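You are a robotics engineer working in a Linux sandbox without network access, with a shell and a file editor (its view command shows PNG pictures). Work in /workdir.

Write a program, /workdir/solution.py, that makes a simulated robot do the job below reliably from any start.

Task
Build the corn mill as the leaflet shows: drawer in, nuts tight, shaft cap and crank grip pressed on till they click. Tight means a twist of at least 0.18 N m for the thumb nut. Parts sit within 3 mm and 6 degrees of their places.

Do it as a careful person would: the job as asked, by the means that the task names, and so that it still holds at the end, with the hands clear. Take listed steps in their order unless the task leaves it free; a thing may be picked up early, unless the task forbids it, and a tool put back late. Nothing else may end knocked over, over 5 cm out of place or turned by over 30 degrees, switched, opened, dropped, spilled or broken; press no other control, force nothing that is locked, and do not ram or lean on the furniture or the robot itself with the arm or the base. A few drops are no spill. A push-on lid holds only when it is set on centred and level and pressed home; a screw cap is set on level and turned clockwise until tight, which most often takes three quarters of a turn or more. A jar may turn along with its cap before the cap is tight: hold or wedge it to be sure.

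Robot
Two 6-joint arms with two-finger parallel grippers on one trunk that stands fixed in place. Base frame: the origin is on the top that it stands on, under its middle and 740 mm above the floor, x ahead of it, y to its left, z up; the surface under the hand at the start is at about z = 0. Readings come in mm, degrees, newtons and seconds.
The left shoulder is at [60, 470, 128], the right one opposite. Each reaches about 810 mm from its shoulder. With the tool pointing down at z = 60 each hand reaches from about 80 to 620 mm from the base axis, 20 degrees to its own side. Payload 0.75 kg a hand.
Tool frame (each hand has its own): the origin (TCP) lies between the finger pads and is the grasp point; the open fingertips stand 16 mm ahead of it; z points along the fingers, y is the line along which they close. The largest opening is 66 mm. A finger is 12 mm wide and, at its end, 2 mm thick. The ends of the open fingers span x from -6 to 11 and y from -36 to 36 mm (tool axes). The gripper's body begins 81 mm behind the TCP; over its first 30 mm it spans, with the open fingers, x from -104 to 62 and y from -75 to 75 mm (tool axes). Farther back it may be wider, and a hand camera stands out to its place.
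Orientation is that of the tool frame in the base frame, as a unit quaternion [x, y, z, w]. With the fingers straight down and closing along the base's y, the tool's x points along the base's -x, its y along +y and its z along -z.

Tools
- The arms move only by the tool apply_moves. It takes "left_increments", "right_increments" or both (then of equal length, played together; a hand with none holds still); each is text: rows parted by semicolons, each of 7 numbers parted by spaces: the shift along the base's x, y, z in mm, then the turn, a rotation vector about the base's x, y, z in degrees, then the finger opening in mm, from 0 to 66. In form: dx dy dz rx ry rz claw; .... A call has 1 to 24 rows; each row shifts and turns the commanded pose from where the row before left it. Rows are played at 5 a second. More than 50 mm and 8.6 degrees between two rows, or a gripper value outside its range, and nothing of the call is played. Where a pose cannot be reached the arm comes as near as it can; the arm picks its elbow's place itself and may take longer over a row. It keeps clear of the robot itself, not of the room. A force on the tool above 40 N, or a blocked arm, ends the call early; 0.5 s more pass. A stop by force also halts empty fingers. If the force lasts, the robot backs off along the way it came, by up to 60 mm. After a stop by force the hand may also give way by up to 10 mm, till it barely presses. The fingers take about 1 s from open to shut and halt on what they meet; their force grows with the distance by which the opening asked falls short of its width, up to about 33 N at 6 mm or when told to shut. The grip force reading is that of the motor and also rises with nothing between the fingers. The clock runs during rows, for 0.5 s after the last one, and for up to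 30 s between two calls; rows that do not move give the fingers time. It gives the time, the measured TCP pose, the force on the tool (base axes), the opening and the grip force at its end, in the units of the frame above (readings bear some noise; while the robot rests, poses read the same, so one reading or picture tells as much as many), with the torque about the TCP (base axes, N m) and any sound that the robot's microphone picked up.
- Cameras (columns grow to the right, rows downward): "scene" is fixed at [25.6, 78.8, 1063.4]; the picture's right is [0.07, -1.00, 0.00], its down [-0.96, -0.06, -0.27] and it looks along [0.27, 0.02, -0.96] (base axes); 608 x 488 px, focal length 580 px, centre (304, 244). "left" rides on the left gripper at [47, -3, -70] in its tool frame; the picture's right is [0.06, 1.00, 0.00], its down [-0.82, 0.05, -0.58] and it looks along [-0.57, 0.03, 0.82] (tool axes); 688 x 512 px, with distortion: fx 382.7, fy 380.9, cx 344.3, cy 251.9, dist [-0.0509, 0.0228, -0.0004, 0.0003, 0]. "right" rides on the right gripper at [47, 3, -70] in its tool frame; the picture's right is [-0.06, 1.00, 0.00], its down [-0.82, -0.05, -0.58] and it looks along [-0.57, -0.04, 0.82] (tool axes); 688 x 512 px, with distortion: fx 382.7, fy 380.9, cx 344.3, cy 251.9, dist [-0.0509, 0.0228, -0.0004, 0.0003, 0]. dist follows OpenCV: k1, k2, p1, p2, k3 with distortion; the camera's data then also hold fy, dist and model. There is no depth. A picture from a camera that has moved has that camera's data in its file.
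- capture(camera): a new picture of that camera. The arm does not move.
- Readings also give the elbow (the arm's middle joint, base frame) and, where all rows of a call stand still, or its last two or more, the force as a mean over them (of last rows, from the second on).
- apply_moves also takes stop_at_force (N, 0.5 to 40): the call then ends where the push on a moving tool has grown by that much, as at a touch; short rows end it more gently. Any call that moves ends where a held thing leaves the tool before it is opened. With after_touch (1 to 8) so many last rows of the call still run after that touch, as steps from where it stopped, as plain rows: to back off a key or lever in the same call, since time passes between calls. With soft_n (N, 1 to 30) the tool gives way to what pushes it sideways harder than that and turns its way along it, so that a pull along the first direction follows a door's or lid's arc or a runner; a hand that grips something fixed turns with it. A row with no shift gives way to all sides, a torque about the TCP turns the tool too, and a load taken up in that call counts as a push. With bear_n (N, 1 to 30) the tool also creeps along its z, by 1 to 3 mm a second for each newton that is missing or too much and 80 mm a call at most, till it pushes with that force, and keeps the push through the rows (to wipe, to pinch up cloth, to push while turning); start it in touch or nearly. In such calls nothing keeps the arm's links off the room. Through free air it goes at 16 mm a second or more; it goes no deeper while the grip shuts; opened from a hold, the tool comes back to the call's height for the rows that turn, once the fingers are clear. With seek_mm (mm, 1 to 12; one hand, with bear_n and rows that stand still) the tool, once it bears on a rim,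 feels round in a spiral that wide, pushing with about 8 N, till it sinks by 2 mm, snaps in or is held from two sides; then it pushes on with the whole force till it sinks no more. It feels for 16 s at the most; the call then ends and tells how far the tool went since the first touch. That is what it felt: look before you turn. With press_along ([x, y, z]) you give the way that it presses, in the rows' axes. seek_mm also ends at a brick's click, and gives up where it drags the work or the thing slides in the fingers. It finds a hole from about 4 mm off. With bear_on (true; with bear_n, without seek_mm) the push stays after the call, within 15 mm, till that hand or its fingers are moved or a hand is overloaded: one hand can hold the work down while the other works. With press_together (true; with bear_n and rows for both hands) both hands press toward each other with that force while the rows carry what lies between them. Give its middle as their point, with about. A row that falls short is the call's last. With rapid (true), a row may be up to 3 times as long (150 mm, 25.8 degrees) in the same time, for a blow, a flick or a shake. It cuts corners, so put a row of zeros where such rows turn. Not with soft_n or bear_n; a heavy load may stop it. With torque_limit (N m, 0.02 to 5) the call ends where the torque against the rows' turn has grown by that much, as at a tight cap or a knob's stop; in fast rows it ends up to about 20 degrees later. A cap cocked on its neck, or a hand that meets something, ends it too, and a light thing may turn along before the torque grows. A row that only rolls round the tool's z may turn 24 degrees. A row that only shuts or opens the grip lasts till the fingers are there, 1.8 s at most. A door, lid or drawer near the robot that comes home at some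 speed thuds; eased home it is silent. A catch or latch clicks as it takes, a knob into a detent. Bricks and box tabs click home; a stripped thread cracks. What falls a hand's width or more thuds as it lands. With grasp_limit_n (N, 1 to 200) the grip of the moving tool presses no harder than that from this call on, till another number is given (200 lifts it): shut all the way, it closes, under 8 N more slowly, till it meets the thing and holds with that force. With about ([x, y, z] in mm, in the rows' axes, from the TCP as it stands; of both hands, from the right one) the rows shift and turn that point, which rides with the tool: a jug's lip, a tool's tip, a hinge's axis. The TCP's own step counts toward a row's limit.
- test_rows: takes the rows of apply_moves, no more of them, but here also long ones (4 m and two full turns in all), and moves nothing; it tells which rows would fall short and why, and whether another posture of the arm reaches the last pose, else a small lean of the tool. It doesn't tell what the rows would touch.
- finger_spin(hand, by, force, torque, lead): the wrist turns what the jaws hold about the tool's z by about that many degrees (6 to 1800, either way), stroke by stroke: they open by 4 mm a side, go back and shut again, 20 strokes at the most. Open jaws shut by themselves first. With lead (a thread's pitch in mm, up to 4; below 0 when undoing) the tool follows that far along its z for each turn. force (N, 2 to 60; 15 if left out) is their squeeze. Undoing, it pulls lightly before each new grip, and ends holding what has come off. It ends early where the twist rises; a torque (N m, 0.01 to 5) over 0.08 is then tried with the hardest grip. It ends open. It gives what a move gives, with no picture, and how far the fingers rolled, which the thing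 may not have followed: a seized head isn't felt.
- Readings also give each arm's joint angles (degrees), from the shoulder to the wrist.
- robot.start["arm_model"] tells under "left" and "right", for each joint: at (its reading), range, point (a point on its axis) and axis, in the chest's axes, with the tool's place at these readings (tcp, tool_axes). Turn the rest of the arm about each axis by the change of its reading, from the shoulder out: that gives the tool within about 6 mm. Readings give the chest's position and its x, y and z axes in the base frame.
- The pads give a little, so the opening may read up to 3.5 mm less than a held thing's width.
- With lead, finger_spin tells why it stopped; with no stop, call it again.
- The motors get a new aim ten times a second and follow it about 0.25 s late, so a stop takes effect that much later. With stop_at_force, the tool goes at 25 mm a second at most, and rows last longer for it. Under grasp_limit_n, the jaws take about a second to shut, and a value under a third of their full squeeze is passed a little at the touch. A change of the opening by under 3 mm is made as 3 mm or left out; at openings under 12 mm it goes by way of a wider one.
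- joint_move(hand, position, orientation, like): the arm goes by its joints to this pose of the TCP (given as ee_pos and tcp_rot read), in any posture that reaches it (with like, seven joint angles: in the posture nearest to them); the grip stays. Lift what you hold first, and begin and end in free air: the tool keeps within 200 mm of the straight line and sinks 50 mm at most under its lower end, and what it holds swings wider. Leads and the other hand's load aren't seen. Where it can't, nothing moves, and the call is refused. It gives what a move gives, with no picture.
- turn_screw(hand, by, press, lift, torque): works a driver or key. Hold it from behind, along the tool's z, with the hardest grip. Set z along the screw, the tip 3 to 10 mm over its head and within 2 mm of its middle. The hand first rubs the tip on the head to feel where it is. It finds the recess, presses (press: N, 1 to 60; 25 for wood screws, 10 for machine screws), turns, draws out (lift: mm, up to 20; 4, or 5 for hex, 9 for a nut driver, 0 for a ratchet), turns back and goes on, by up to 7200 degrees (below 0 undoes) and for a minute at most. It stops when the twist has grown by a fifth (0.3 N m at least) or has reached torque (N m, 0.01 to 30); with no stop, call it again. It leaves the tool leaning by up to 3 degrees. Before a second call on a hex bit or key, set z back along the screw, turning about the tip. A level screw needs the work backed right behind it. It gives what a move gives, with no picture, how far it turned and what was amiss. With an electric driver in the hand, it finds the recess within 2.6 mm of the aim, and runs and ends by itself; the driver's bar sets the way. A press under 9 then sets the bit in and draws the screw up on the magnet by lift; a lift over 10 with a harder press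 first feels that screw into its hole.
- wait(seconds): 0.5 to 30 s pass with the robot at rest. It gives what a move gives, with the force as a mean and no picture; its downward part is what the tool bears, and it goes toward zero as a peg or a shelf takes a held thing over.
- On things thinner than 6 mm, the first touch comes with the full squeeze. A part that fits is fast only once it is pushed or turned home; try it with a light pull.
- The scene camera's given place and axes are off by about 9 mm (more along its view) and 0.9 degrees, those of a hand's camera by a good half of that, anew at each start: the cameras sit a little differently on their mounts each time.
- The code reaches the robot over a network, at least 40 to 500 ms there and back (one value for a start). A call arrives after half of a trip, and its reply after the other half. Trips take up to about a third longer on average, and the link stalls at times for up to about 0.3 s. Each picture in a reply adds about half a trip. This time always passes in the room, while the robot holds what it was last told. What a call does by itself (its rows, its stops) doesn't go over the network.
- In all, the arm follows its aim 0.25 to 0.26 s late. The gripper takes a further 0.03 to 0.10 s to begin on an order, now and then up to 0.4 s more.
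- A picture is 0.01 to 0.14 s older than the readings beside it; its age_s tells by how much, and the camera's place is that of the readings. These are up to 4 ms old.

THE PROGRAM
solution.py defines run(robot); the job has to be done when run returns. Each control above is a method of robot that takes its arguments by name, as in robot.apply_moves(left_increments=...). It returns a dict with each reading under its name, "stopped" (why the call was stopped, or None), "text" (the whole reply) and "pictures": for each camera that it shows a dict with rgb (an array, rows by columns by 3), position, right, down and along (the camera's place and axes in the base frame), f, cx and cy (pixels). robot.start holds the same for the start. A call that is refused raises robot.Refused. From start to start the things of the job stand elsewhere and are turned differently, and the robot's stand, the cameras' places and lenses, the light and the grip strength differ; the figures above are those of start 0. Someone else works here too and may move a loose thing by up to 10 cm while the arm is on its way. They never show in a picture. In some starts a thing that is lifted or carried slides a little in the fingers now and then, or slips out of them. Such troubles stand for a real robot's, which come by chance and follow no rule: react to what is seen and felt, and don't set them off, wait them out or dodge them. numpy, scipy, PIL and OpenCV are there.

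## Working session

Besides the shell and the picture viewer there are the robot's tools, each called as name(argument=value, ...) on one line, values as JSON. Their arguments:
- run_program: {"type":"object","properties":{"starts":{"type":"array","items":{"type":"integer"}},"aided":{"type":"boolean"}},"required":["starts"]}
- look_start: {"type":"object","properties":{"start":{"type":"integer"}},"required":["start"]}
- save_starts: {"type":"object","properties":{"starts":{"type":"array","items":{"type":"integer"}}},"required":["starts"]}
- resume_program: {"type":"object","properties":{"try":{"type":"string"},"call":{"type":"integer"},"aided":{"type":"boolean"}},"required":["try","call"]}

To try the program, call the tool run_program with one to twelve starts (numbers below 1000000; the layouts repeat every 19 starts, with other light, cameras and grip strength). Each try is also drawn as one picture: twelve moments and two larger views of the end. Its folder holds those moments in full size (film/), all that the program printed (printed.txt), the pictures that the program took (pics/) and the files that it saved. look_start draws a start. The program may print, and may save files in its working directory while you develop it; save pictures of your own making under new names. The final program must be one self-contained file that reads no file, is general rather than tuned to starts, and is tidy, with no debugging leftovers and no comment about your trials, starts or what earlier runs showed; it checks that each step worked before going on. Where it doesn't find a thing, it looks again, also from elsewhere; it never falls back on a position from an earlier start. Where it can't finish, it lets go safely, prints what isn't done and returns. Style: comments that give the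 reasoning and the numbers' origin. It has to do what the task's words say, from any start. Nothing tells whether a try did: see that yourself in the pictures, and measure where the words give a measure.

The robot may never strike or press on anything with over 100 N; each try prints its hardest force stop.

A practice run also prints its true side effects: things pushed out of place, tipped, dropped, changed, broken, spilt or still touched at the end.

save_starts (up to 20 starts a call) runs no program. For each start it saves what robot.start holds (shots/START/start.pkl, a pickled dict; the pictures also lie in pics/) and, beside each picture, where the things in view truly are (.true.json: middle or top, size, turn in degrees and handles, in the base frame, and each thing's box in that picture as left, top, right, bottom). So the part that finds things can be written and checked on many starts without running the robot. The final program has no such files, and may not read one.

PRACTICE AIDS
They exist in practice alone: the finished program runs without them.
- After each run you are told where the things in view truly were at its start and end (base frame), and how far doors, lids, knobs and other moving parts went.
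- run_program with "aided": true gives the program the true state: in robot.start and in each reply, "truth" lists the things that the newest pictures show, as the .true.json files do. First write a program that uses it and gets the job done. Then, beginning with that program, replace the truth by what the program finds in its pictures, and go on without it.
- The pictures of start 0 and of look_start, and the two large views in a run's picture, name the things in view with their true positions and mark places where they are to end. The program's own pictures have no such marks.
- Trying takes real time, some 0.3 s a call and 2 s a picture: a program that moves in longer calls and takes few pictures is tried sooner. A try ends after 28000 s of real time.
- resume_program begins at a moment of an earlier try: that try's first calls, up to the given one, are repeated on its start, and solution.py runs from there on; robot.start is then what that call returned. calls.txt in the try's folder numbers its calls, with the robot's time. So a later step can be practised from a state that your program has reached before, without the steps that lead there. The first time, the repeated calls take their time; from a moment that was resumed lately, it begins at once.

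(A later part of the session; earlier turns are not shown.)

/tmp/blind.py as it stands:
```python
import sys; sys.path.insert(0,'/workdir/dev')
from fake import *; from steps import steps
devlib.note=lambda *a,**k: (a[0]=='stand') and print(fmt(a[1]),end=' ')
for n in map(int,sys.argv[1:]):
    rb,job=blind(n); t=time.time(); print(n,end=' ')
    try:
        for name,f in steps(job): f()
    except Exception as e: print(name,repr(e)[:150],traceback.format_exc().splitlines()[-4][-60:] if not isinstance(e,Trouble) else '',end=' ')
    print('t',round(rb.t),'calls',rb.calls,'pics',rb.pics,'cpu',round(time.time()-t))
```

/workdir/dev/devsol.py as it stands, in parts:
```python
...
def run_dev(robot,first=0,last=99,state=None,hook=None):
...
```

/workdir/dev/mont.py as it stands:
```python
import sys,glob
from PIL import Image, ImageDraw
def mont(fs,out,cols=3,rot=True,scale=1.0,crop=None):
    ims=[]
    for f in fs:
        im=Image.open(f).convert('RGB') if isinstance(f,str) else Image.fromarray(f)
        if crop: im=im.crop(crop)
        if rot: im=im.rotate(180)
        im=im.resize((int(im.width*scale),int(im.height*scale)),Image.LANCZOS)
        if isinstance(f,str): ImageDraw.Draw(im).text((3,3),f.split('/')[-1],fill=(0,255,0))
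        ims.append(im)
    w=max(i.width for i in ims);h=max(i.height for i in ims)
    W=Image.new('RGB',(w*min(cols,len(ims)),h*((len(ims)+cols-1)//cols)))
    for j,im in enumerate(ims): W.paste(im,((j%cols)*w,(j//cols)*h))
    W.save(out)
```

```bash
import sys; sys.path.insert(0,'/workdir/dev')
import devlib; from devlib import *
class Fake:
    Refused=RuntimeError
    def __init__(s,n):
        s.start=pickle.load(open(f'/workdir/shots/{n}/start.pkl','rb')); s.o=dict(s.start,stopped=None); s.t=0; s.calls=0; s.pics=0
        s.start['truth']=max((json.load(open(f))['things'] for f in glob.glob(f'/workdir/shots/{n}/pics/*.true.json')),key=len)
        s.ch={h:Chain(s.start,h) for h in('left','right')}; s.q={h:np.array(s.start[h+'_joint angles'])[JOINTS] for h in s.ch}; s.want=lambda h:7.6
    def wait(s,**k): return s.o
    def apply_moves(s,**k):
        for h in s.ch:
            if h+'_increments' not in k: continue
            T=s.ch[h].forward(s.q[h])[0]
            for r in k[h+'_increments'].split(';'):
                r=np.array(r.split(),float); assert np.linalg.norm(r[:3])<=50 and np.linalg.norm(r[3:6])<=(8.6 if r[:3].any() else 24),r
                T=nudged(T,r[:6]); q=s.ch[h].solve(T,s.q[h]); assert q is not None,('unreachable row',h,T[:3,3])
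                assert np.all(q>s.ch[h].range[:,0]) and np.all(q<s.ch[h].range[:,1]),('range',q); s.q[h]=q; s.t+=.2
            s.o=dict(s.o); s.o[h+'_ee_pos']=T[:3,3].copy(); s.o[h+'_tcp_rot']=Rotation.from_matrix(T[:3,:3]).as_quat(); s.o[h+'_joint angles']=np.insert(s.q[h],2,0)
            s.o[h+'_grip_width']=r[6] if r[6]>0 else s.want(h); s.t+=.8; s.calls+=1; s.o['time_s']=s.t
            s.o['stopped']='torque' if 'torque_limit' in k else None; s.o['heard']='snap'
        return s.o
def blind(n):
    rb=Fake(n); job=Job(rb); fill_from_truth(job,rb.start)
    class V: pass
    def snap(arm):
        v=V(); v.arm=arm; v.tool=arm.tool; rb.pics+=1; return v
    devlib.snap=snap; job.sight_mill=lambda *a:True; job.sight_held=lambda *a:None; job.sight_fitted=lambda v,t:t.place
    def sight(v,t,*a): rb.want=lambda h:t.kind.width; return True
    job.sight=sight
    def dg(d): job.travel(job.left,job.pusher(-165,95),66); return 0
    job.drawer_gap=dg
    sl=job.slide_mill
    def slide(g): rb.want=lambda h:7.6; sl(g)
    job.slide_mill=slide
    for a in (job.left,job.right): a.band=a.band*0
    return rb,job
E
cat > dev/blind.py <<'E'
import sys; sys.path.insert(0,'/workdir/dev')
from fake import *
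devlib.note=lambda *a,**k: (a[0]=='stand') and len(a)>2 and print('>'.join(fmt(x) for x in a[1:]).replace('.0',''),end=' ')
for n in map(int,sys.argv[1:]):
    rb,job=blind(n); t=time.time(); print(n,end=' ')
    try:
        for name,f,*a in job.steps()[1:int(os.environ.get('N',99))]: f(*a)
    except Exception as e: print(name,repr(e)[:150],traceback.format_exc().splitlines()[-4:-1] if not isinstance(e,Trouble) else '',end=' ')
    print('t',round(rb.t),'calls',rb.calls,'pics',rb.pics,'cpu',round(time.time()-t),flush=True)
E
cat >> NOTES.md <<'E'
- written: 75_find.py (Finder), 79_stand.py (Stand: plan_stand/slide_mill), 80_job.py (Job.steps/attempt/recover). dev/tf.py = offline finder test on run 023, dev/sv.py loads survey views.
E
N=4 python3 dev/blind.py 0 1 2 3 4 5 6 7 8 > /tmp/1.txt 2>&1 & N=4 python3 dev/blind.py 9 10 11 12 13 14 15 16 17 18 > /tmp/2.txt 2>&1; wait; cat /tmp/1.txt /tmp/2.txt
```

```text
Traceback (most recent call last):
  File "/workdir/dev/blind.py", line 5, in <module>
    rb,job=blind(n); t=time.time(); print(n,end=' ')
           ~~~~~^^^
  File "/workdir/dev/fake.py", line 24, in blind
    rb=Fake(n); job=Job(rb); fill_from_truth(job,rb.start)
                             ~~~~~~~~~~~~~~~^^^^^^^^^^^^^^
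  File "/workdir/dev/devlib.py", line 64, in fill_from_truth
    job.trays[1].place=levelled(job.part(BRIDGE).place@pose(at=(-50,70,0)),0)
                                ^^^^^^^^
AttributeError: 'Job' object has no attribute 'part'. Did you mean: 'parts'?
Traceback (most recent call last):
  File "/workdir/dev/blind.py", line 5, in <module>
    rb,job=blind(n); t=time.time(); print(n,end=' ')
           ~~~~~^^^
  File "/workdir/dev/fake.py", line 24, in blind
    rb=Fake(n); job=Job(rb); fill_from_truth(job,rb.start)
                             ~~~~~~~~~~~~~~~^^^^^^^^^^^^^^
  File "/workdir/dev/devlib.py", line 64, in fill_from_truth
    job.trays[1].place=levelled(job.part(BRIDGE).place@pose(at=(-50,70,0)),0)
                                ^^^^^^^^
AttributeError: 'Job' object has no attribute 'part'. Did you mean: 'parts'?
```

```bash
cd /workdir && sed -i 's/job.part(BRIDGE).place/job.parts[7].place/' dev/devlib.py && (N=4 python3 dev/blind.py 0 1 2 3 4 5 6 7 8 > /tmp/1.txt 2>&1 & N=4 python3 dev/blind.py 9 10 11 12 13 14 15 16 17 18 > /tmp/2.txt 2>&1; wait; cat /tmp/1.txt /tmp/2.txt)
```

```text
0 [337.1 118]>[145.1 70] [145.1 70]>[137.1 110]>[121.1 134] t 131 calls 76 pics 8 cpu 3
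1 [378.7 29.1]>[154.7 85.1]>[106.7 165.1] [154.7 85.1]>[106.7 165.1] t 135 calls 77 pics 8 cpu 4
2 [348.1 131.4]>[268.1 163.4] t 98 calls 55 pics 6 cpu 3
3 [362.5 110.4]>[250.5 158.4] t 110 calls 60 pics 6 cpu 3
4 [435.9 -8.4]>[115.9 103.6] [351 21.4]>[263 45.4]>[119 109.4] [263 45.4]>[239 53.4]>[119 109.4] [240.2 53]>[208.2 61]>[120.2 117] [208.2 61]>[120.2 117] t 204 calls 116 pics 14 cpu 6
5 [393.3 109.9]>[233.3 101.9] [233.3 102]>[241.3 150] t 121 calls 71 pics 8 cpu 3
6 [314.1 129.3]>[266.1 161.3] t 98 calls 55 pics 6 cpu 3
7 [334.3 56.5]>[182.3 64.5]>[118.3 96.5] [182.3 64.5]>[118.3 96.5] t 123 calls 74 pics 8 cpu 3
8 [304.5 11.6]>[128.5 107.6] t 104 calls 60 pics 6 cpu 3
9 [352.8 50]>[120.8 106] t 104 calls 61 pics 6 cpu 3
10 [352 -7.4]>[144 80.6] t 121 calls 64 pics 6 cpu 2
11 [373.5 151.6]>[237.5 143.6] t 94 calls 57 pics 6 cpu 3
12 [368.3 146]>[168.3 90] [168.2 90.1]>[208.2 170.1] t 134 calls 78 pics 8 cpu 4
13 [400.3 123.5]>[256.3 155.5] t 109 calls 61 pics 6 cpu 3
14 [435.1 99]>[163.1 179] t 117 calls 66 pics 6 cpu 3
15 [351.9 161.1]>[167.9 177.1]>[151.9 185.1] t 106 calls 61 pics 6 cpu 3
16 [358.9 119.9]>[262.9 167.9] t 109 calls 58 pics 6 cpu 3
17 [355 -13.6]>[291 74.4] [291.1 74.3]>[139.1 90.3] t 136 calls 77 pics 8 cpu 3
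18 [336.9 130]>[192.9 90] [198.1 91.5]>[238.1 147.5] t 121 calls 71 pics 8 cpu 3
```

```bash
cd /workdir && (python3 dev/blind.py 0 1 2 3 4 5 6 7 8 > /tmp/1.txt 2>&1 & python3 dev/blind.py 9 10 11 12 13 14 15 16 17 18 > /tmp/2.txt 2>&1; wait; cat /tmp/1.txt /tmp/2.txt | sed 's/\[[-0-9. ]*\]>\?//g')
```

```text
0   t 1106 calls 654 pics 71 cpu 27
1   t 1139 calls 662 pics 71 cpu 28
2  t 1115 calls 646 pics 69 cpu 26
3  t 1118 calls 651 pics 69 cpu 27
4      t 1209 calls 700 pics 77 cpu 30
5   t 1136 calls 662 pics 71 cpu 27
6  t 1073 calls 624 pics 67 cpu 28
7   t 1108 calls 654 pics 71 cpu 28
8  t 1088 calls 637 pics 69 cpu 26
9  t 1082 calls 639 pics 69 cpu 26
10  t 1104 calls 646 pics 69 cpu 26
11  t 1146 calls 657 pics 69 cpu 30
12   t 1148 calls 667 pics 71 cpu 30
13  t 1115 calls 652 pics 69 cpu 29
14  t 1136 calls 656 pics 69 cpu 29
15  t 1118 calls 651 pics 69 cpu 27
16  t 1115 calls 647 pics 69 cpu 27
17   t 1117 calls 656 pics 71 cpu 26
18   t 1134 calls 662 pics 71 cpu 28
```

```bash
cd /workdir && cat > solution.py <<'E'
import sys; sys.path.insert(0,'/workdir/dev')
from devsol import *
def run(robot): run_dev(robot)
E
```

```text
(no output)
```

run_program(starts=[29,30,31,32,33,34,35,36], aided=true)

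```text
start 29: the program ran to its end; ended at 1182 s after 583 calls; force stops 0; side effects: none; picture: runs/024_start29/film.png
truly, at the start (base frame, mm): mill body middle [349.0, -6.0, 92.0], turned 83.0 degrees; meal drawer middle [369.0, 333.0, 29.0], turned -87.0 degrees; burr shaft middle [420.0, -230.0, 67.0], turned -90.0 degrees; ring burr middle [420.0, -292.0, 24.0], turned -90.0 degrees; hopper middle [216.0, 327.0, 36.0], turned 146.0 degrees; brass pillar middle [295.0, -165.0, 43.0], turned -90.0 degrees; brass pillar middle [355.0, -165.0, 43.0], turned -90.0 degrees; mill bridge middle [366.0, 223.0, 10.0], turned -87.0 degrees; shaft collar middle [420.0, -165.0, 15.0], turned -90.0 degrees; crank middle [313.0, -296.0, 16.0], turned -90.0 degrees; thumb nut middle [275.0, -230.0, 12.0], turned -90.0 degrees; thumb nut middle [340.0, -230.0, 12.0], turned -90.0 degrees; crank grip middle [220.0, -165.0, 23.0], turned -90.0 degrees; shaft cap middle [220.0, 224.0, 13.0], turned -87.0 degrees; mill burr tray middle [320.0, -230.0, 10.0], turned -90.0 degrees; mill drawer tray middle [312.0, 290.0, 6.0], turned -87.0 degrees
truly, at the end (base frame, mm): mill body middle [108.0, 100.0, 92.0], turned 128.0 degrees; burr spring middle [109.0, 102.0, 83.0], turned -97.0 degrees; burr shaft middle [238.0, 95.0, 9.0], turned -162.0 degrees; ring burr middle [420.0, -292.0, 24.0], turned -90.0 degrees; hopper middle [216.0, 334.0, 36.0], turned 144.0 degrees; brass pillar middle [355.0, -165.0, 43.0], turned -90.0 degrees; mill bridge middle [363.0, 225.0, 10.0], turned -88.0 degrees; shaft collar middle [420.0, -165.0, 15.0], turned -90.0 degrees; crank middle [313.0, -296.0, 16.0], turned -90.0 degrees; thumb nut middle [275.0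, -230.0, 12.0], turned -90.0 degrees; thumb nut middle [340.0, -230.0, 12.0], turned -90.0 degrees; crank grip middle [220.0, -165.0, 23.0], turned -90.0 degrees; dishcloth middle [273.0, -570.0, 18.0], its own corners [[263.0, -483.0, 3.0], [205.0, -606.0, 1.0], [315.0, -666.0, 1.0], [358.0, -456.0, 1.0]], 29% lying open; mill drawer tray middle [311.0, 294.0, 6.0], turned -88.0 degrees; mill burr tray middle [320.0, -230.0, 10.0], turned -90.0 degrees; corn mill leaflet middle [582.0, 342.0, 133.0], turned -90.0 degrees
step 5 devlib.Trouble: not found on the table: burr shaft

start 30: the program ran to its end; ended at 703 s after 434 calls; force stops 0; side effects: mill hopper is still touched; picture: runs/024_start30/film.png
truly, at the start (base frame, mm): mill body middle [376.0, 150.0, 92.0], turned -122.0 degrees; meal drawer middle [429.0, 430.0, 29.0], turned -90.0 degrees; burr spring middle [260.0, -130.0, 11.0], turned -90.0 degrees; burr shaft middle [470.0, -130.0, 67.0], turned -90.0 degrees; ring burr middle [470.0, -192.0, 24.0], turned -90.0 degrees; hopper middle [267.0, 528.0, 32.0], turned -26.0 degrees; brass pillar middle [345.0, -65.0, 43.0], turned -90.0 degrees; brass pillar middle [405.0, -65.0, 43.0], turned -90.0 degrees; mill bridge middle [420.0, 320.0, 10.0], turned -90.0 degrees; shaft collar middle [470.0, -65.0, 15.0], turned -90.0 degrees; crank middle [363.0, -196.0, 16.0], turned -90.0 degrees; thumb nut middle [325.0, -130.0, 12.0], turned -90.0 degrees; thumb nut middle [390.0, -130.0, 12.0], turned -90.0 degrees; crank grip middle [270.0, -65.0, 23.0], turned -90.0 degrees; shaft cap middle [275.0, 330.0, 13.0], turned -90.0 degrees; mill burr tray middle [370.0, -130.0, 10.0], turned -90.0 degrees
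truly, at the end (base frame, mm): mill body middle [196.0, 122.0, 92.0], turned -112.0 degrees; meal drawer middle [177.0, 130.0, 38.0], turned -112.0 degrees; burr shaft middle [193.0, 124.0, 153.0], turned -37.0 degrees; ring burr middle [193.0, 125.0, 96.0], turned -82.0 degrees; hopper middle [265.0, 530.0, 50.0], turned -27.0 degrees; brass pillar middle [345.0, -65.0, 43.0], turned -90.0 degrees; brass pillar middle [405.0, -65.0, 43.0], turned -90.0 degrees; mill bridge middle [420.0, 320.0, 10.0], turned -90.0 degrees; shaft collar middle [470.0, -65.0, 15.0], turned -90.0 degrees; crank middle [363.0, -196.0, 16.0], turned -90.0 degrees; thumb nut middle [325.0, -130.0, 12.0], turned -90.0 degrees; thumb nut middle [390.0, -130.0, 12.0], turned -90.0 degrees; crank grip middle [270.0, -65.0, 23.0], turned -90.0 degrees; mill drawer tray middle [370.0, 390.0, 6.0], turned -90.0 degrees; dishcloth middle [323.0, -470.0, 18.0], its own corners [[313.0, -383.0, 3.0], [255.0, -506.0, 1.0], [365.0, -566.0, 1.0], [408.0, -356.0, 1.0]], 29% lying open; corn mill leaflet middle [632.0, 407.0, 133.0], turned -90.0 degrees
step 7 devlib.Trouble: the hopper is not seen between the fingers

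start 31: the program ran to its end; ended at 660 s after 431 calls; force stops 0; side effects: mill hopper is still touched; picture: runs/024_start31/film.png
truly, at the start (base frame, mm): mill body middle [368.0, 143.0, 92.0], turned 175.0 degrees; meal drawer middle [429.0, 430.0, 29.0], turned -90.0 degrees; burr spring middle [265.0, -145.0, 11.0], turned -86.0 degrees; burr shaft middle [475.0, -131.0, 67.0], turned -86.0 degrees; ring burr middle [479.0, -193.0, 24.0], turned -86.0 degrees; hopper middle [285.0, 435.0, 36.0], turned -90.0 degrees; brass pillar middle [346.0, -75.0, 43.0], turned -86.0 degrees; brass pillar middle [405.0, -71.0, 43.0], turned -86.0 degrees; mill bridge middle [420.0, 320.0, 10.0], turned -90.0 degrees; shaft collar middle [470.0, -66.0, 15.0], turned -86.0 degrees; crank middle [372.0, -204.0, 16.0], turned -86.0 degrees; thumb nut middle [330.0, -141.0, 12.0], turned -86.0 degrees; thumb nut middle [395.0, -136.0, 12.0], turned -86.0 degrees; crank grip middle [271.0, -80.0, 23.0], turned -86.0 degrees; shaft cap middle [275.0, 330.0, 13.0], turned -90.0 degrees; mill burr tray middle [375.0, -138.0, 10.0], turned -86.0 degrees
truly, at the end (base frame, mm): mill body middle [205.0, 165.0, 92.0], turned 180.0 degrees; burr shaft middle [205.0, 168.0, 153.0], turned -27.0 degrees; ring burr middle [205.0, 167.0, 96.0], turned 21.0 degrees; hopper middle [284.0, 434.0, 54.0], turned -89.0 degrees; brass pillar middle [346.0, -75.0, 43.0], turned -86.0 degrees; brass pillar middle [405.0, -71.0, 43.0], turned -86.0 degrees; mill bridge middle [420.0, 320.0, 10.0], turned -90.0 degrees; shaft collar middle [470.0, -66.0, 15.0], turned -86.0 degrees; crank middle [372.0, -204.0, 16.0], turned -86.0 degrees; thumb nut middle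 [330.0, -141.0, 12.0], turned -86.0 degrees; thumb nut middle [395.0, -136.0, 12.0], turned -86.0 degrees; crank grip middle [271.0, -80.0, 23.0], turned -86.0 degrees; shaft cap middle [275.0, 330.0, 13.0], turned -90.0 degrees; mill drawer tray middle [370.0, 390.0, 6.0], turned -90.0 degrees; dishcloth middle [322.0, -471.0, 18.0], its own corners [[313.0, -383.0, 3.0], [255.0, -506.0, 1.0], [365.0, -566.0, 1.0], [408.0, -357.0, 1.0]], 29% lying open; corn mill leaflet middle [634.0, 402.0, 133.0], turned -90.0 degrees
step 7 devlib.Trouble: the hopper is not seen between the fingers

start 32: the program ran to its end; ended at 680 s after 377 calls; force stops 0; side effects: mill hopper is still touched; picture: runs/024_start32/film.png
truly, at the start (base frame, mm): mill body middle [402.0, 126.0, 92.0], turned -34.0 degrees; meal drawer middle [429.0, 430.0, 29.0], turned -90.0 degrees; burr spring middle [258.0, -134.0, 11.0], turned -92.0 degrees; burr shaft middle [468.0, -141.0, 67.0], turned -92.0 degrees; ring burr middle [466.0, -203.0, 24.0], turned -92.0 degrees; hopper middle [269.0, 438.0, 36.0], turned 12.0 degrees; brass pillar middle [345.0, -72.0, 43.0], turned -92.0 degrees; brass pillar middle [405.0, -74.0, 43.0], turned -92.0 degrees; mill bridge middle [420.0, 320.0, 10.0], turned -90.0 degrees; shaft collar middle [470.0, -76.0, 15.0], turned -92.0 degrees; crank middle [359.0, -204.0, 16.0], turned -92.0 degrees; thumb nut middle [323.0, -136.0, 12.0], turned -92.0 degrees; thumb nut middle [388.0, -138.0, 12.0], turned -92.0 degrees; crank grip middle [270.0, -70.0, 23.0], turned -92.0 degrees; shaft cap middle [275.0, 330.0, 13.0], turned -90.0 degrees; mill burr tray middle [368.0, -138.0, 10.0], turned -92.0 degrees
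truly, at the end (base frame, mm): mill body middle [253.0, 153.0, 92.0], turned -67.0 degrees; meal drawer middle [231.0, 145.0, 38.0], turned -68.0 degrees; burr shaft middle [251.0, 152.0, 153.0], turned -37.0 degrees; ring burr middle [251.0, 152.0, 96.0], turned 3.0 degrees; hopper middle [266.0, 438.0, 54.0], turned 11.0 degrees; mill bridge middle [420.0, 320.0, 10.0], turned -90.0 degrees; shaft collar middle [470.0, -76.0, 15.0], turned -92.0 degrees; crank middle [359.0, -204.0, 16.0], turned -92.0 degrees; thumb nut middle [388.0, -138.0, 12.0], turned -92.0 degrees; crank grip middle [270.0, -70.0, 23.0], turned -92.0 degrees; mill drawer tray middle [370.0, 390.0, 6.0], turned -90.0 degrees; dishcloth middle [323.0, -470.0, 18.0], its own corners [[313.0, -383.0, 3.0], [255.0, -506.0, 1.0], [365.0, -566.0, 1.0], [408.0, -356.0, 1.0]], 29% lying open; corn mill leaflet middle [627.0, 410.0, 133.0], turned -90.0 degrees; mill burr tray middle [368.0, -138.0, 10.0], turned -92.0 degrees
step 7 devlib.Trouble: the hopper is not seen between the fingers

start 33: the program ran to its end; ended at 585 s after 386 calls; force stops 0; side effects: mill hopper is still touched; picture: runs/024_start33/film.png
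truly, at the start (base frame, mm): mill body middle [435.0, 102.0, 92.0], turned 2.0 degrees; meal drawer middle [429.0, 430.0, 29.0], turned -90.0 degrees; burr spring middle [259.0, -118.0, 11.0], turned -91.0 degrees; burr shaft middle [469.0, -122.0, 67.0], turned -91.0 degrees; ring burr middle [468.0, -184.0, 24.0], turned -91.0 degrees; hopper middle [263.0, 455.0, 36.0], turned 50.0 degrees; brass pillar middle [345.0, -55.0, 43.0], turned -91.0 degrees; brass pillar middle [405.0, -56.0, 43.0], turned -91.0 degrees; mill bridge middle [420.0, 320.0, 10.0], turned -90.0 degrees; shaft collar middle [470.0, -57.0, 15.0], turned -91.0 degrees; crank middle [361.0, -186.0, 16.0], turned -91.0 degrees; thumb nut middle [324.0, -119.0, 12.0], turned -91.0 degrees; thumb nut middle [389.0, -120.0, 12.0], turned -91.0 degrees; crank grip middle [270.0, -54.0, 23.0], turned -91.0 degrees; shaft cap middle [275.0, 330.0, 13.0], turned -90.0 degrees; mill burr tray middle [369.0, -120.0, 10.0], turned -91.0 degrees
truly, at the end (base frame, mm): mill body middle [164.0, 179.0, 92.0], turned -1.0 degrees; meal drawer middle [164.0, 158.0, 38.0], turned -1.0 degrees; burr shaft middle [164.0, 176.0, 153.0], turned -47.0 degrees; ring burr middle [164.0, 177.0, 96.0], turned 9.0 degrees; hopper middle [260.0, 455.0, 54.0], turned 50.0 degrees; brass pillar middle [345.0, -55.0, 43.0], turned -91.0 degrees; brass pillar middle [405.0, -56.0, 43.0], turned -91.0 degrees; mill bridge middle [420.0, 320.0, 10.0], turned -90.0 degrees; shaft collar middle [470.0, -57.0, 15.0], turned -91.0 degrees; crank middle [361.0, -186.0, 16.0], turned -91.0 degrees; thumb nut middle [324.0, -119.0, 12.0], turned -91.0 degrees; thumb nut middle [389.0, -120.0, 12.0], turned -91.0 degrees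; crank grip middle [270.0, -54.0, 23.0], turned -91.0 degrees; shaft cap middle [275.0, 330.0, 13.0], turned -90.0 degrees; mill drawer tray middle [370.0, 390.0, 6.0], turned -90.0 degrees; dishcloth middle [322.0, -471.0, 18.0], its own corners [[313.0, -383.0, 3.0], [255.0, -506.0, 1.0], [365.0, -566.0, 1.0], [408.0, -357.0, 1.0]], 29% lying open
step 7 devlib.Trouble: the hopper is not seen between the fingers

start 34: the program ran to its end; ended at 537 s after 300 calls; force stops 0; side effects: none; picture: runs/024_start34/film.png
truly, at the start (base frame, mm): mill body middle [351.0, 164.0, 92.0], turned 18.0 degrees; meal drawer middle [429.0, 430.0, 29.0], turned -90.0 degrees; burr spring middle [265.0, -137.0, 11.0], turned -88.0 degrees; burr shaft middle [475.0, -131.0, 67.0], turned -88.0 degrees; ring burr middle [477.0, -193.0, 24.0], turned -88.0 degrees; hopper middle [256.0, 432.0, 36.0], turned -64.0 degrees; brass pillar middle [348.0, -69.0, 43.0], turned -88.0 degrees; brass pillar middle [408.0, -68.0, 43.0], turned -88.0 degrees; mill bridge middle [420.0, 320.0, 10.0], turned -90.0 degrees; shaft collar middle [473.0, -66.0, 15.0], turned -88.0 degrees; crank middle [369.0, -200.0, 16.0], turned -88.0 degrees; thumb nut middle [330.0, -135.0, 12.0], turned -88.0 degrees; thumb nut middle [395.0, -133.0, 12.0], turned -88.0 degrees; crank grip middle [273.0, -72.0, 23.0], turned -88.0 degrees; shaft cap middle [275.0, 330.0, 13.0], turned -90.0 degrees; mill burr tray middle [375.0, -134.0, 10.0], turned -88.0 degrees
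truly, at the end (base frame, mm): mill body middle [123.0, 243.0, 92.0], turned 19.0 degrees; meal drawer middle [166.0, 112.0, 25.0], turned 19.0 degrees; burr spring middle [265.0, -137.0, 11.0], turned -88.0 degrees; burr shaft middle [475.0, -131.0, 67.0], turned -88.0 degrees; ring burr middle [477.0, -193.0, 24.0], turned -88.0 degrees; hopper middle [256.0, 432.0, 36.0], turned -64.0 degrees; brass pillar middle [348.0, -69.0, 43.0], turned -88.0 degrees; brass pillar middle [408.0, -68.0, 43.0], turned -88.0 degrees; mill bridge middle [420.0, 320.0, 10.0], turned -90.0 degrees; shaft collar middle [473.0, -66.0, 15.0], turned -88.0 degrees; crank middle [369.0, -200.0, 16.0], turned -88.0 degrees; thumb nut middle [330.0, -135.0, 12.0], turned -88.0 degrees; thumb nut middle [395.0, -133.0, 12.0], turned -88.0 degrees; crank grip middle [273.0, -72.0, 23.0], turned -88.0 degrees; shaft cap middle [275.0, 330.0, 13.0], turned -90.0 degrees; mill burr tray middle [375.0, -134.0, 10.0], turned -88.0 degrees
step 2 devlib.Trouble: the drawer does not close

start 35: the program ran to its end; ended at 719 s after 404 calls; force stops 0; side effects: none; picture: runs/024_start35/film.png
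truly, at the start (base frame, mm): mill body middle [356.0, 119.0, 92.0], turned 108.0 degrees; meal drawer middle [425.0, 442.0, 29.0], turned -90.0 degrees; burr spring middle [265.0, -133.0, 11.0], turned -87.0 degrees; burr shaft middle [474.0, -121.0, 67.0], turned -87.0 degrees; ring burr middle [478.0, -183.0, 24.0], turned -87.0 degrees; hopper middle [281.0, 447.0, 36.0], turned -90.0 degrees; brass pillar middle [346.0, -63.0, 43.0], turned -87.0 degrees; brass pillar middle [406.0, -60.0, 43.0], turned -87.0 degrees; mill bridge middle [416.0, 332.0, 10.0], turned -90.0 degrees; shaft collar middle [471.0, -56.0, 15.0], turned -87.0 degrees; crank middle [371.0, -193.0, 16.0], turned -87.0 degrees; thumb nut middle [330.0, -130.0, 12.0], turned -87.0 degrees; thumb nut middle [395.0, -126.0, 12.0], turned -87.0 degrees; crank grip middle [271.0, -68.0, 23.0], turned -87.0 degrees; shaft cap middle [271.0, 342.0, 13.0], turned -90.0 degrees; mill burr tray middle [375.0, -127.0, 10.0], turned -87.0 degrees
truly, at the end (base frame, mm): mill body middle [356.0, 119.0, 92.0], turned 108.0 degrees; meal drawer middle [425.0, 442.0, 29.0], turned -90.0 degrees; burr spring middle [265.0, -133.0, 11.0], turned -87.0 degrees; burr shaft middle [474.0, -121.0, 67.0], turned -87.0 degrees; ring burr middle [478.0, -183.0, 24.0], turned -87.0 degrees; hopper middle [281.0, 447.0, 36.0], turned -90.0 degrees; brass pillar middle [346.0, -63.0, 43.0], turned -87.0 degrees; brass pillar middle [406.0, -60.0, 43.0], turned -87.0 degrees; mill bridge middle [416.0, 332.0, 10.0], turned -90.0 degrees; shaft collar middle [471.0, -56.0, 15.0], turned -87.0 degrees; crank middle [371.0, -193.0, 16.0], turned -87.0 degrees; thumb nut middle [330.0, -130.0, 12.0], turned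 -87.0 degrees; thumb nut middle [395.0, -126.0, 12.0], turned -87.0 degrees; crank grip middle [271.0, -68.0, 23.0], turned -87.0 degrees; shaft cap middle [271.0, 342.0, 13.0], turned -90.0 degrees; dishcloth middle [322.0, -471.0, 18.0], its own corners [[313.0, -383.0, 3.0], [255.0, -506.0, 1.0], [365.0, -566.0, 1.0], [408.0, -357.0, 1.0]], 29% lying open
step 0 devlib.Trouble: not found on the table: drawer

start 36: the program ran to its end; ended at 799 s after 501 calls; force stops 15, the hardest at 40 N; side effects: mill hopper is still touched; picture: runs/024_start36/film.png
truly, at the start (base frame, mm): mill body middle [358.0, -14.0, 92.0], turned -98.0 degrees; meal drawer middle [379.0, 330.0, 29.0], turned -90.0 degrees; burr spring middle [212.0, -246.0, 11.0], turned -90.0 degrees; burr shaft middle [422.0, -247.0, 67.0], turned -90.0 degrees; ring burr middle [422.0, -309.0, 24.0], turned -90.0 degrees; hopper middle [232.0, 366.0, 36.0], turned -105.0 degrees; brass pillar middle [297.0, -181.0, 43.0], turned -90.0 degrees; brass pillar middle [357.0, -181.0, 43.0], turned -90.0 degrees; mill bridge middle [370.0, 220.0, 10.0], turned -90.0 degrees; shaft collar middle [422.0, -182.0, 15.0], turned -90.0 degrees; crank middle [314.0, -312.0, 16.0], turned -90.0 degrees; thumb nut middle [277.0, -246.0, 12.0], turned -90.0 degrees; thumb nut middle [342.0, -246.0, 12.0], turned -90.0 degrees; crank grip middle [222.0, -181.0, 23.0], turned -90.0 degrees; shaft cap middle [225.0, 230.0, 13.0], turned -90.0 degrees; mill burr tray middle [322.0, -246.0, 10.0], turned -90.0 degrees
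truly, at the end (base frame, mm): mill body middle [115.0, 107.0, 92.0], turned -113.0 degrees; meal drawer middle [96.0, 116.0, 38.0], turned -113.0 degrees; burr shaft middle [112.0, 108.0, 153.0], turned -88.0 degrees; ring burr middle [112.0, 107.0, 96.0], turned -76.0 degrees; hopper middle [108.0, 106.0, 251.0], turned 166.0 degrees; brass pillar middle [297.0, -181.0, 43.0], turned -90.0 degrees; brass pillar middle [357.0, -181.0, 43.0], turned -90.0 degrees; mill bridge middle [370.0, 220.0, 10.0], turned -90.0 degrees; shaft collar middle [422.0, -182.0, 15.0], turned -90.0 degrees; thumb nut middle [277.0, -246.0, 12.0], turned -90.0 degrees; thumb nut middle [342.0, -246.0, 12.0], turned -90.0 degrees; crank grip middle [222.0, -181.0, 23.0], turned -90.0 degrees; dishcloth middle [273.0, -570.0, 18.0], its own corners [[263.0, -483.0, 3.0], [205.0, -606.0, 1.0], [315.0, -666.0, 1.0], [358.0, -456.0, 1.0]], 29% lying open; mill burr tray middle [322.0, -246.0, 10.0], turned -90.0 degrees; mill drawer tray middle [320.0, 290.0, 6.0], turned -90.0 degrees
step 7 devlib.Trouble: the hopper is not seen between the fingers
```

```bash
cd /workdir; for n in 29 30 31 32 33 34 35 36; do echo "== $n"; grep -h "TROUBLE\|stopped\|stand" runs/024_start$n/notes.txt | cut -c1-130 | head -12; done; cut -c1-110 runs/024_start33/notes.txt | grep -v "pull\|detect" | sed -n 22,100p
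```

```text
== 29
89 stand [346.5 -7.3] [146.5 80.7]
115 TROUBLE the mill is not seen after sliding it
125 stand [144.8 84.4] [160.8 20.4]
143 stand [159.9 20.9] [143.9 36.9]
160 TROUBLE the mill is not seen after sliding it
170 stand [154.2 40.9] [162.2 16.9]
188 stand [161.9 23.7]
240 stand [160.0 23.8] [104.0 103.8]
261 stand [98.6 103.1] [106.6 103.1]
281 stand [105.2 104.4]
369 stopped stopped in row 6 (left hand): the held thing left the tool; the commanded pose is now the measured one 0.00 [-2.3 5.1 
370 TROUBLE the burr shaft slipped out of the left hand
== 30
88 stand [368.6 155.3] [240.6 147.3]
110 stand [237.5 139.1] [189.5 123.1]
128 TROUBLE the mill is not seen after sliding it
140 stand [188.0 124.2]
191 stand [189.7 123.6]
395 TROUBLE the hopper is not seen between the fingers
424 TROUBLE the hopper is not seen between the fingers
430 TROUBLE the hopper is not seen between the fingers
434 TROUBLE the hopper is not seen between the fingers
== 31
81 stand [371.4 139.4] [171.4 91.4]
110 stand [173.4 87.0] [149.4 95.0]
131 stand [147.7 95.6] [163.7 95.6]
151 stand [158.3 102.1]
157 TROUBLE the drawer is no longer where it was
161 stand [158.4 102.2]
214 stand [158.5 102.4] [206.5 166.4]
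233 stand [208.1 164.4]
406 TROUBLE the hopper is no longer where it was
423 TROUBLE the hopper is not seen between the fingers
427 TROUBLE the hopper is not seen between the fingers
431 TROUBLE the hopper is not seen between the fingers
== 32
68 stand [399.8 125.8] [255.8 157.8]
82 stopped stopped in row 6 (left hand): the held thing left the tool; the commanded pose is now the measured one 0.00 [2.1 -2.0 0
82 pull stopped in row 6 (left hand): the held thing left the tool; the commanded pose is now the measured one 50.77 [-17.4 -11.9 
89 TROUBLE the mill is not seen after sliding it
101 stand [280.8 138.5]
155 stand [281.1 137.9] [249.1 153.9]
172 stand [252.5 153.7]
275 TROUBLE the ring burr is no longer where it was
282 TROUBLE the ring burr is no longer where it was
365 TROUBLE the hopper is not seen between the fingers
369 TROUBLE the hopper is not seen between the fingers
373 TROUBLE the hopper is not seen between the fingers
== 33
64 stand [431.7 100.9] [159.7 180.9]
93 stand [160.8 177.1]
158 stand [160.8 177.1]
374 TROUBLE the hopper is not seen between the fingers
378 TROUBLE the hopper is not seen between the fingers
382 TROUBLE the hopper is not seen between the fingers
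386 TROUBLE the hopper is not seen between the fingers
== 34
83 stand [346.0 158.7] [138.0 174.7]
110 stand [138.2 168.2]
116 TROUBLE the drawer is no longer where it was
124 stand [138.2 168.2]
130 TROUBLE the drawer is no longer where it was
138 stand [138.2 168.2]
208 TROUBLE the drawer does not close
238 TROUBLE the drawer does not close
269 TROUBLE the drawer does not close
300 TROUBLE the drawer does not close
== 35
110 TROUBLE not found on the table: drawer
208 TROUBLE not found on the table: drawer
306 TROUBLE not found on the table: drawer
404 TROUBLE not found on the table: drawer
== 36
87 stand [362.4 -12.9] [290.4 75.1]
96 stopped stopped in row 5 (left hand): the force on the tool passed its limit at 40 N (the readings are from after the  7.70 [-1
96 pull stopped in row 5 (left hand): the force on the tool passed its limit at 40 N (the readings are from after the  113.98 [0.0
97 stopped stopped in row 5 (left hand): the force on the tool passed its limit at 40 N (the readings are from after the  7.80 [-1
97 pull stopped in row 5 (left hand): the force on the tool passed its limit at 40 N (the readings are from after the  106.55 [0.0
98 stopped stopped in row 5 (left hand): the force on the tool passed its limit at 40 N (the readings are from after the  7.80 [-4
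98 pull stopped in row 5 (left hand): the force on the tool passed its limit at 40 N (the readings are from after the  102.77 [0.0
99 stopped stopped in row 5 (left hand): the force on the tool passed its limit at 40 N (the readings are from after the  7.80 [-1
99 pull stopped in row 5 (left hand): the force on the tool passed its limit at 40 N (the readings are from after the  100.00 [0.0
100 stopped stopped in row 5 (left hand): the force on the tool passed its limit at 40 N (the readings are from after the  7.80 [-
100 pull stopped in row 5 (left hand): the force on the tool passed its limit at 40 N (the readings are from after the  96.70 [0.0
101 stopped stopped in row 5 (left hand): the force on the tool passed its limit at 40 N (the readings are from after the  7.70 [-
99 sight drawer 0.48 110 [-2.6 -0.5 -0.0 0.1 0.0 -0.1]
108 held drawer 0.73 113 4.40 [0.4 -0.4 0.8 0.8 0.4 0.2]
113 held drawer 0.62 96 4.40 [-0.0 0.0 -0.1 0.1 0.0 0.1]
124 drawer 0 2 12.48 [2.0 -23.9 -1.1]
126 held drawer 0.73 113 4.40 [0.1 -0.6 0.8 0.7 0.3 0.1]
135 drawer 0 4 0.82 [2.2 -17.4 -2.4]
136 drawer 80 [-2.1 -2.1 4.5 -0.1 0.1 0.1] [1.5 -15.5 -4.3]
137 drawer 56 [-2.9 -3.3 5.5 -0.2 0.1 0.2] [2.7 -14.5 -2.9]
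138 drawer 34 [-1.7 -3.5 6.0 -0.3 0.1 0.3] [2.5 -14.6 -4.8]
142 TRUE meal drawer [1.0 -56.0 38.0] [13.0, 62.0] yaw 0.00 tilt 0
142 == STATE 1 put the drawer in 142 t 245.60
142 ## STEP 2 close the drawer
154 push 1.01 [2.3 -19.5 -3.9]
157 drawer gap -0.00 0.00 0
158 TRUE meal drawer [0.4 -18.0 38.0] [13.0, 62.0] yaw 0.00 tilt 0
158 == STATE 2 close the drawer 158 t 264.60
158 ## STEP 3 place the body
158 stand [160.8 177.1]
159 == STATE 3 place the body 159 t 264.60
159 ## STEP 4 set the spring on
163 sight spring 0.62 41 [-0.3 0.5 -0.1 0.0 -0.0 0.0]
175 held spring 0.68 35 15.40 [0.2 -0.4 0.1 0.1 0.1 -0.0]
182 put -1.58 [1.6 4.7 14.5]
189 sight spring 0.75 49 [-2.1 -3.3 -0.1 0.0 0.0 -0.0]
200 mill 0.72 178 [-1.3 -0.7 0.8 -0.4 0.0 -0.2]
200 held spring 0.81 43 15.20 [-0.5 0.2 -0.2 0.0 -0.1 -0.0]
207 over [0.1 2.1 1.1 0.2 -0.1 -0.0]
212 gate 104.00 [0.0 0.0] 0.69 [0.6 2.3 1.0]
218 seat 3.74 [-1.8 2.3 20.4]
222 mill 0.72 196 [-0.3 -0.2 0.2 -0.2 0.0 0.0]
222 fitted spring 0.67 21 [-0.3 0.1 -2.0 -0.1 -0.1 0.0]
223 TRUE burr spring [0.0 1.0 83.0] [76.0, 90.0] yaw -72.00 tilt 0
223 == STATE 4 set the spring on 223 t 347.80
223 ## STEP 5 set the burr shaft on
227 sight burr shaft 0.61 77 [-1.3 0.9 0.1 0.1 -0.1 -0.0]
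241 held burr shaft 0.52 63 7.40 [-0.0 0.2 0.1 0.1 -0.2 -0.0]
247 put -1.58 [0.6 4.6 14.3]
253 sight burr shaft 0.71 89 [1.4 -4.1 0.0 -0.1 0.0 -0.0]
266 mill 0.92 205 [0.6 -0.0 0.3 -0.1 -0.0 0.1]
266 held burr shaft 0.71 82 7.40 [-1.1 0.0 0.2 -0.0 -1.4 -0.0]
269 over [-0.2 0.2 -1.6 0.1 -0.1 -0.0]
274 gate 104.00 [0.0 0.0] 4.65 [2.2 -7.1 16.8]
276 mill 0.91 204 [0.5 -0.3 0.4 -0.1 -0.0 0.1]
276 held burr shaft 0.72 83 7.40 [-0.1 -0.4 0.1 0.2 -0.8 -0.0]
278 over [-0.1 -0.1 -0.6 0.1 0.1 -0.2]
284 gate 104.00 [0.0 0.0] -0.06 [0.8 -1.2 3.4]
288 seat -0.47 [-0.4 -0.6 4.5]
292 mill 0.94 204 [0.2 0.0 0.4 -0.1 -0.0 0.0]
292 fitted burr shaft 0.82 91 [0.0 -0.0 3.3 -1.0 -0.2 0.0]
293 TRUE burr shaft [0.1 0.0 153.0] [90.0, 216.0] yaw -45.00 tilt 0
293 == STATE 5 set the burr shaft on 293 t 439.90
293 ## STEP 6 set the ring burr on
297 sight ring burr 0.69 126 [-1.5 1.3 -0.1 0.1 -0.1 0.0]
309 held ring burr 0.73 126 47.60 [-0.9 -0.1 -0.2 -0.0 -2.0 -0.0]
314 put -2.10 [1.4 6.6 11.5]
321 sight ring burr 0.58 104 [-0.8 -2.8 0.1 -0.0 0.0 -0.0]
333 mill 0.96 117 [-0.3 0.9 0.2 0.0 0.1 0.1]
333 held ring burr 0.56 106 47.60 [-0.1 0.2 -1.6 0.0 -0.2 -0.0]
338 over [0.3 0.1 -1.1 -0.1 0.1 0.1]
343 gate 216.00 [0.0 0.0] 0.17 [3.0 -10.7 2.8]
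345 mill 0.84 159 [-1.0 -0.4 0.1 -0.2 0.2 -0.1]
345 held ring burr 0.65 112 47.60 [0.1 -0.1 -0.0 0.2 0.1 0.0]
346 over [-0.4 0.5 1.2 -0.2 0.0 -0.1]
352 gate 117 [0.0 0.0] -1.51 [0.2 -1.1 2.1]
355 seat 0.81 [0.6 -0.5 3.5]
359 mill 0.84 226 [-0.5 0.1 0.2 0.2 0.1 -0.0]
359 fitted ring burr 0.72 79 [0.1 0.0 -1.8 -0.0 0.8 -0.0]
360 TRUE ring burr [0.0 1.0 96.0] [76.0, 116.0] yaw 10.00 tilt 0
360 == STATE 6 set the ring burr on 360 t 529.90
360 ## STEP 7 set the hopper on
365 sight hopper 0.69 188 [-1.8 -1.4 0.0 0.2 0.2 0.0]
374 mill 0.96 147 [2.1 -1.3 -0.1 -0.1 -0.0 0.2]
374 held hopper 0.19 50 5.30 [1.1 1.3 -0.1 -0.6 0.8 0.1]
374 TROUBLE the hopper is not seen between the fingers
378 held hopper 0.23 61 5.30 [1.6 1.9 -0.2 -1.1 1.2 0.1]
378 TROUBLE the hopper is not seen between the fingers
382 held hopper 0.18 49 5.30 [1.4 1.4 -0.1 -0.7 0.9 0.1]
382 TROUBLE the hopper is not seen between the fingers
386 held hopper 0.25 68 5.30 [1.9 2.1 -0.2 -1.1 1.2 0.0]
```

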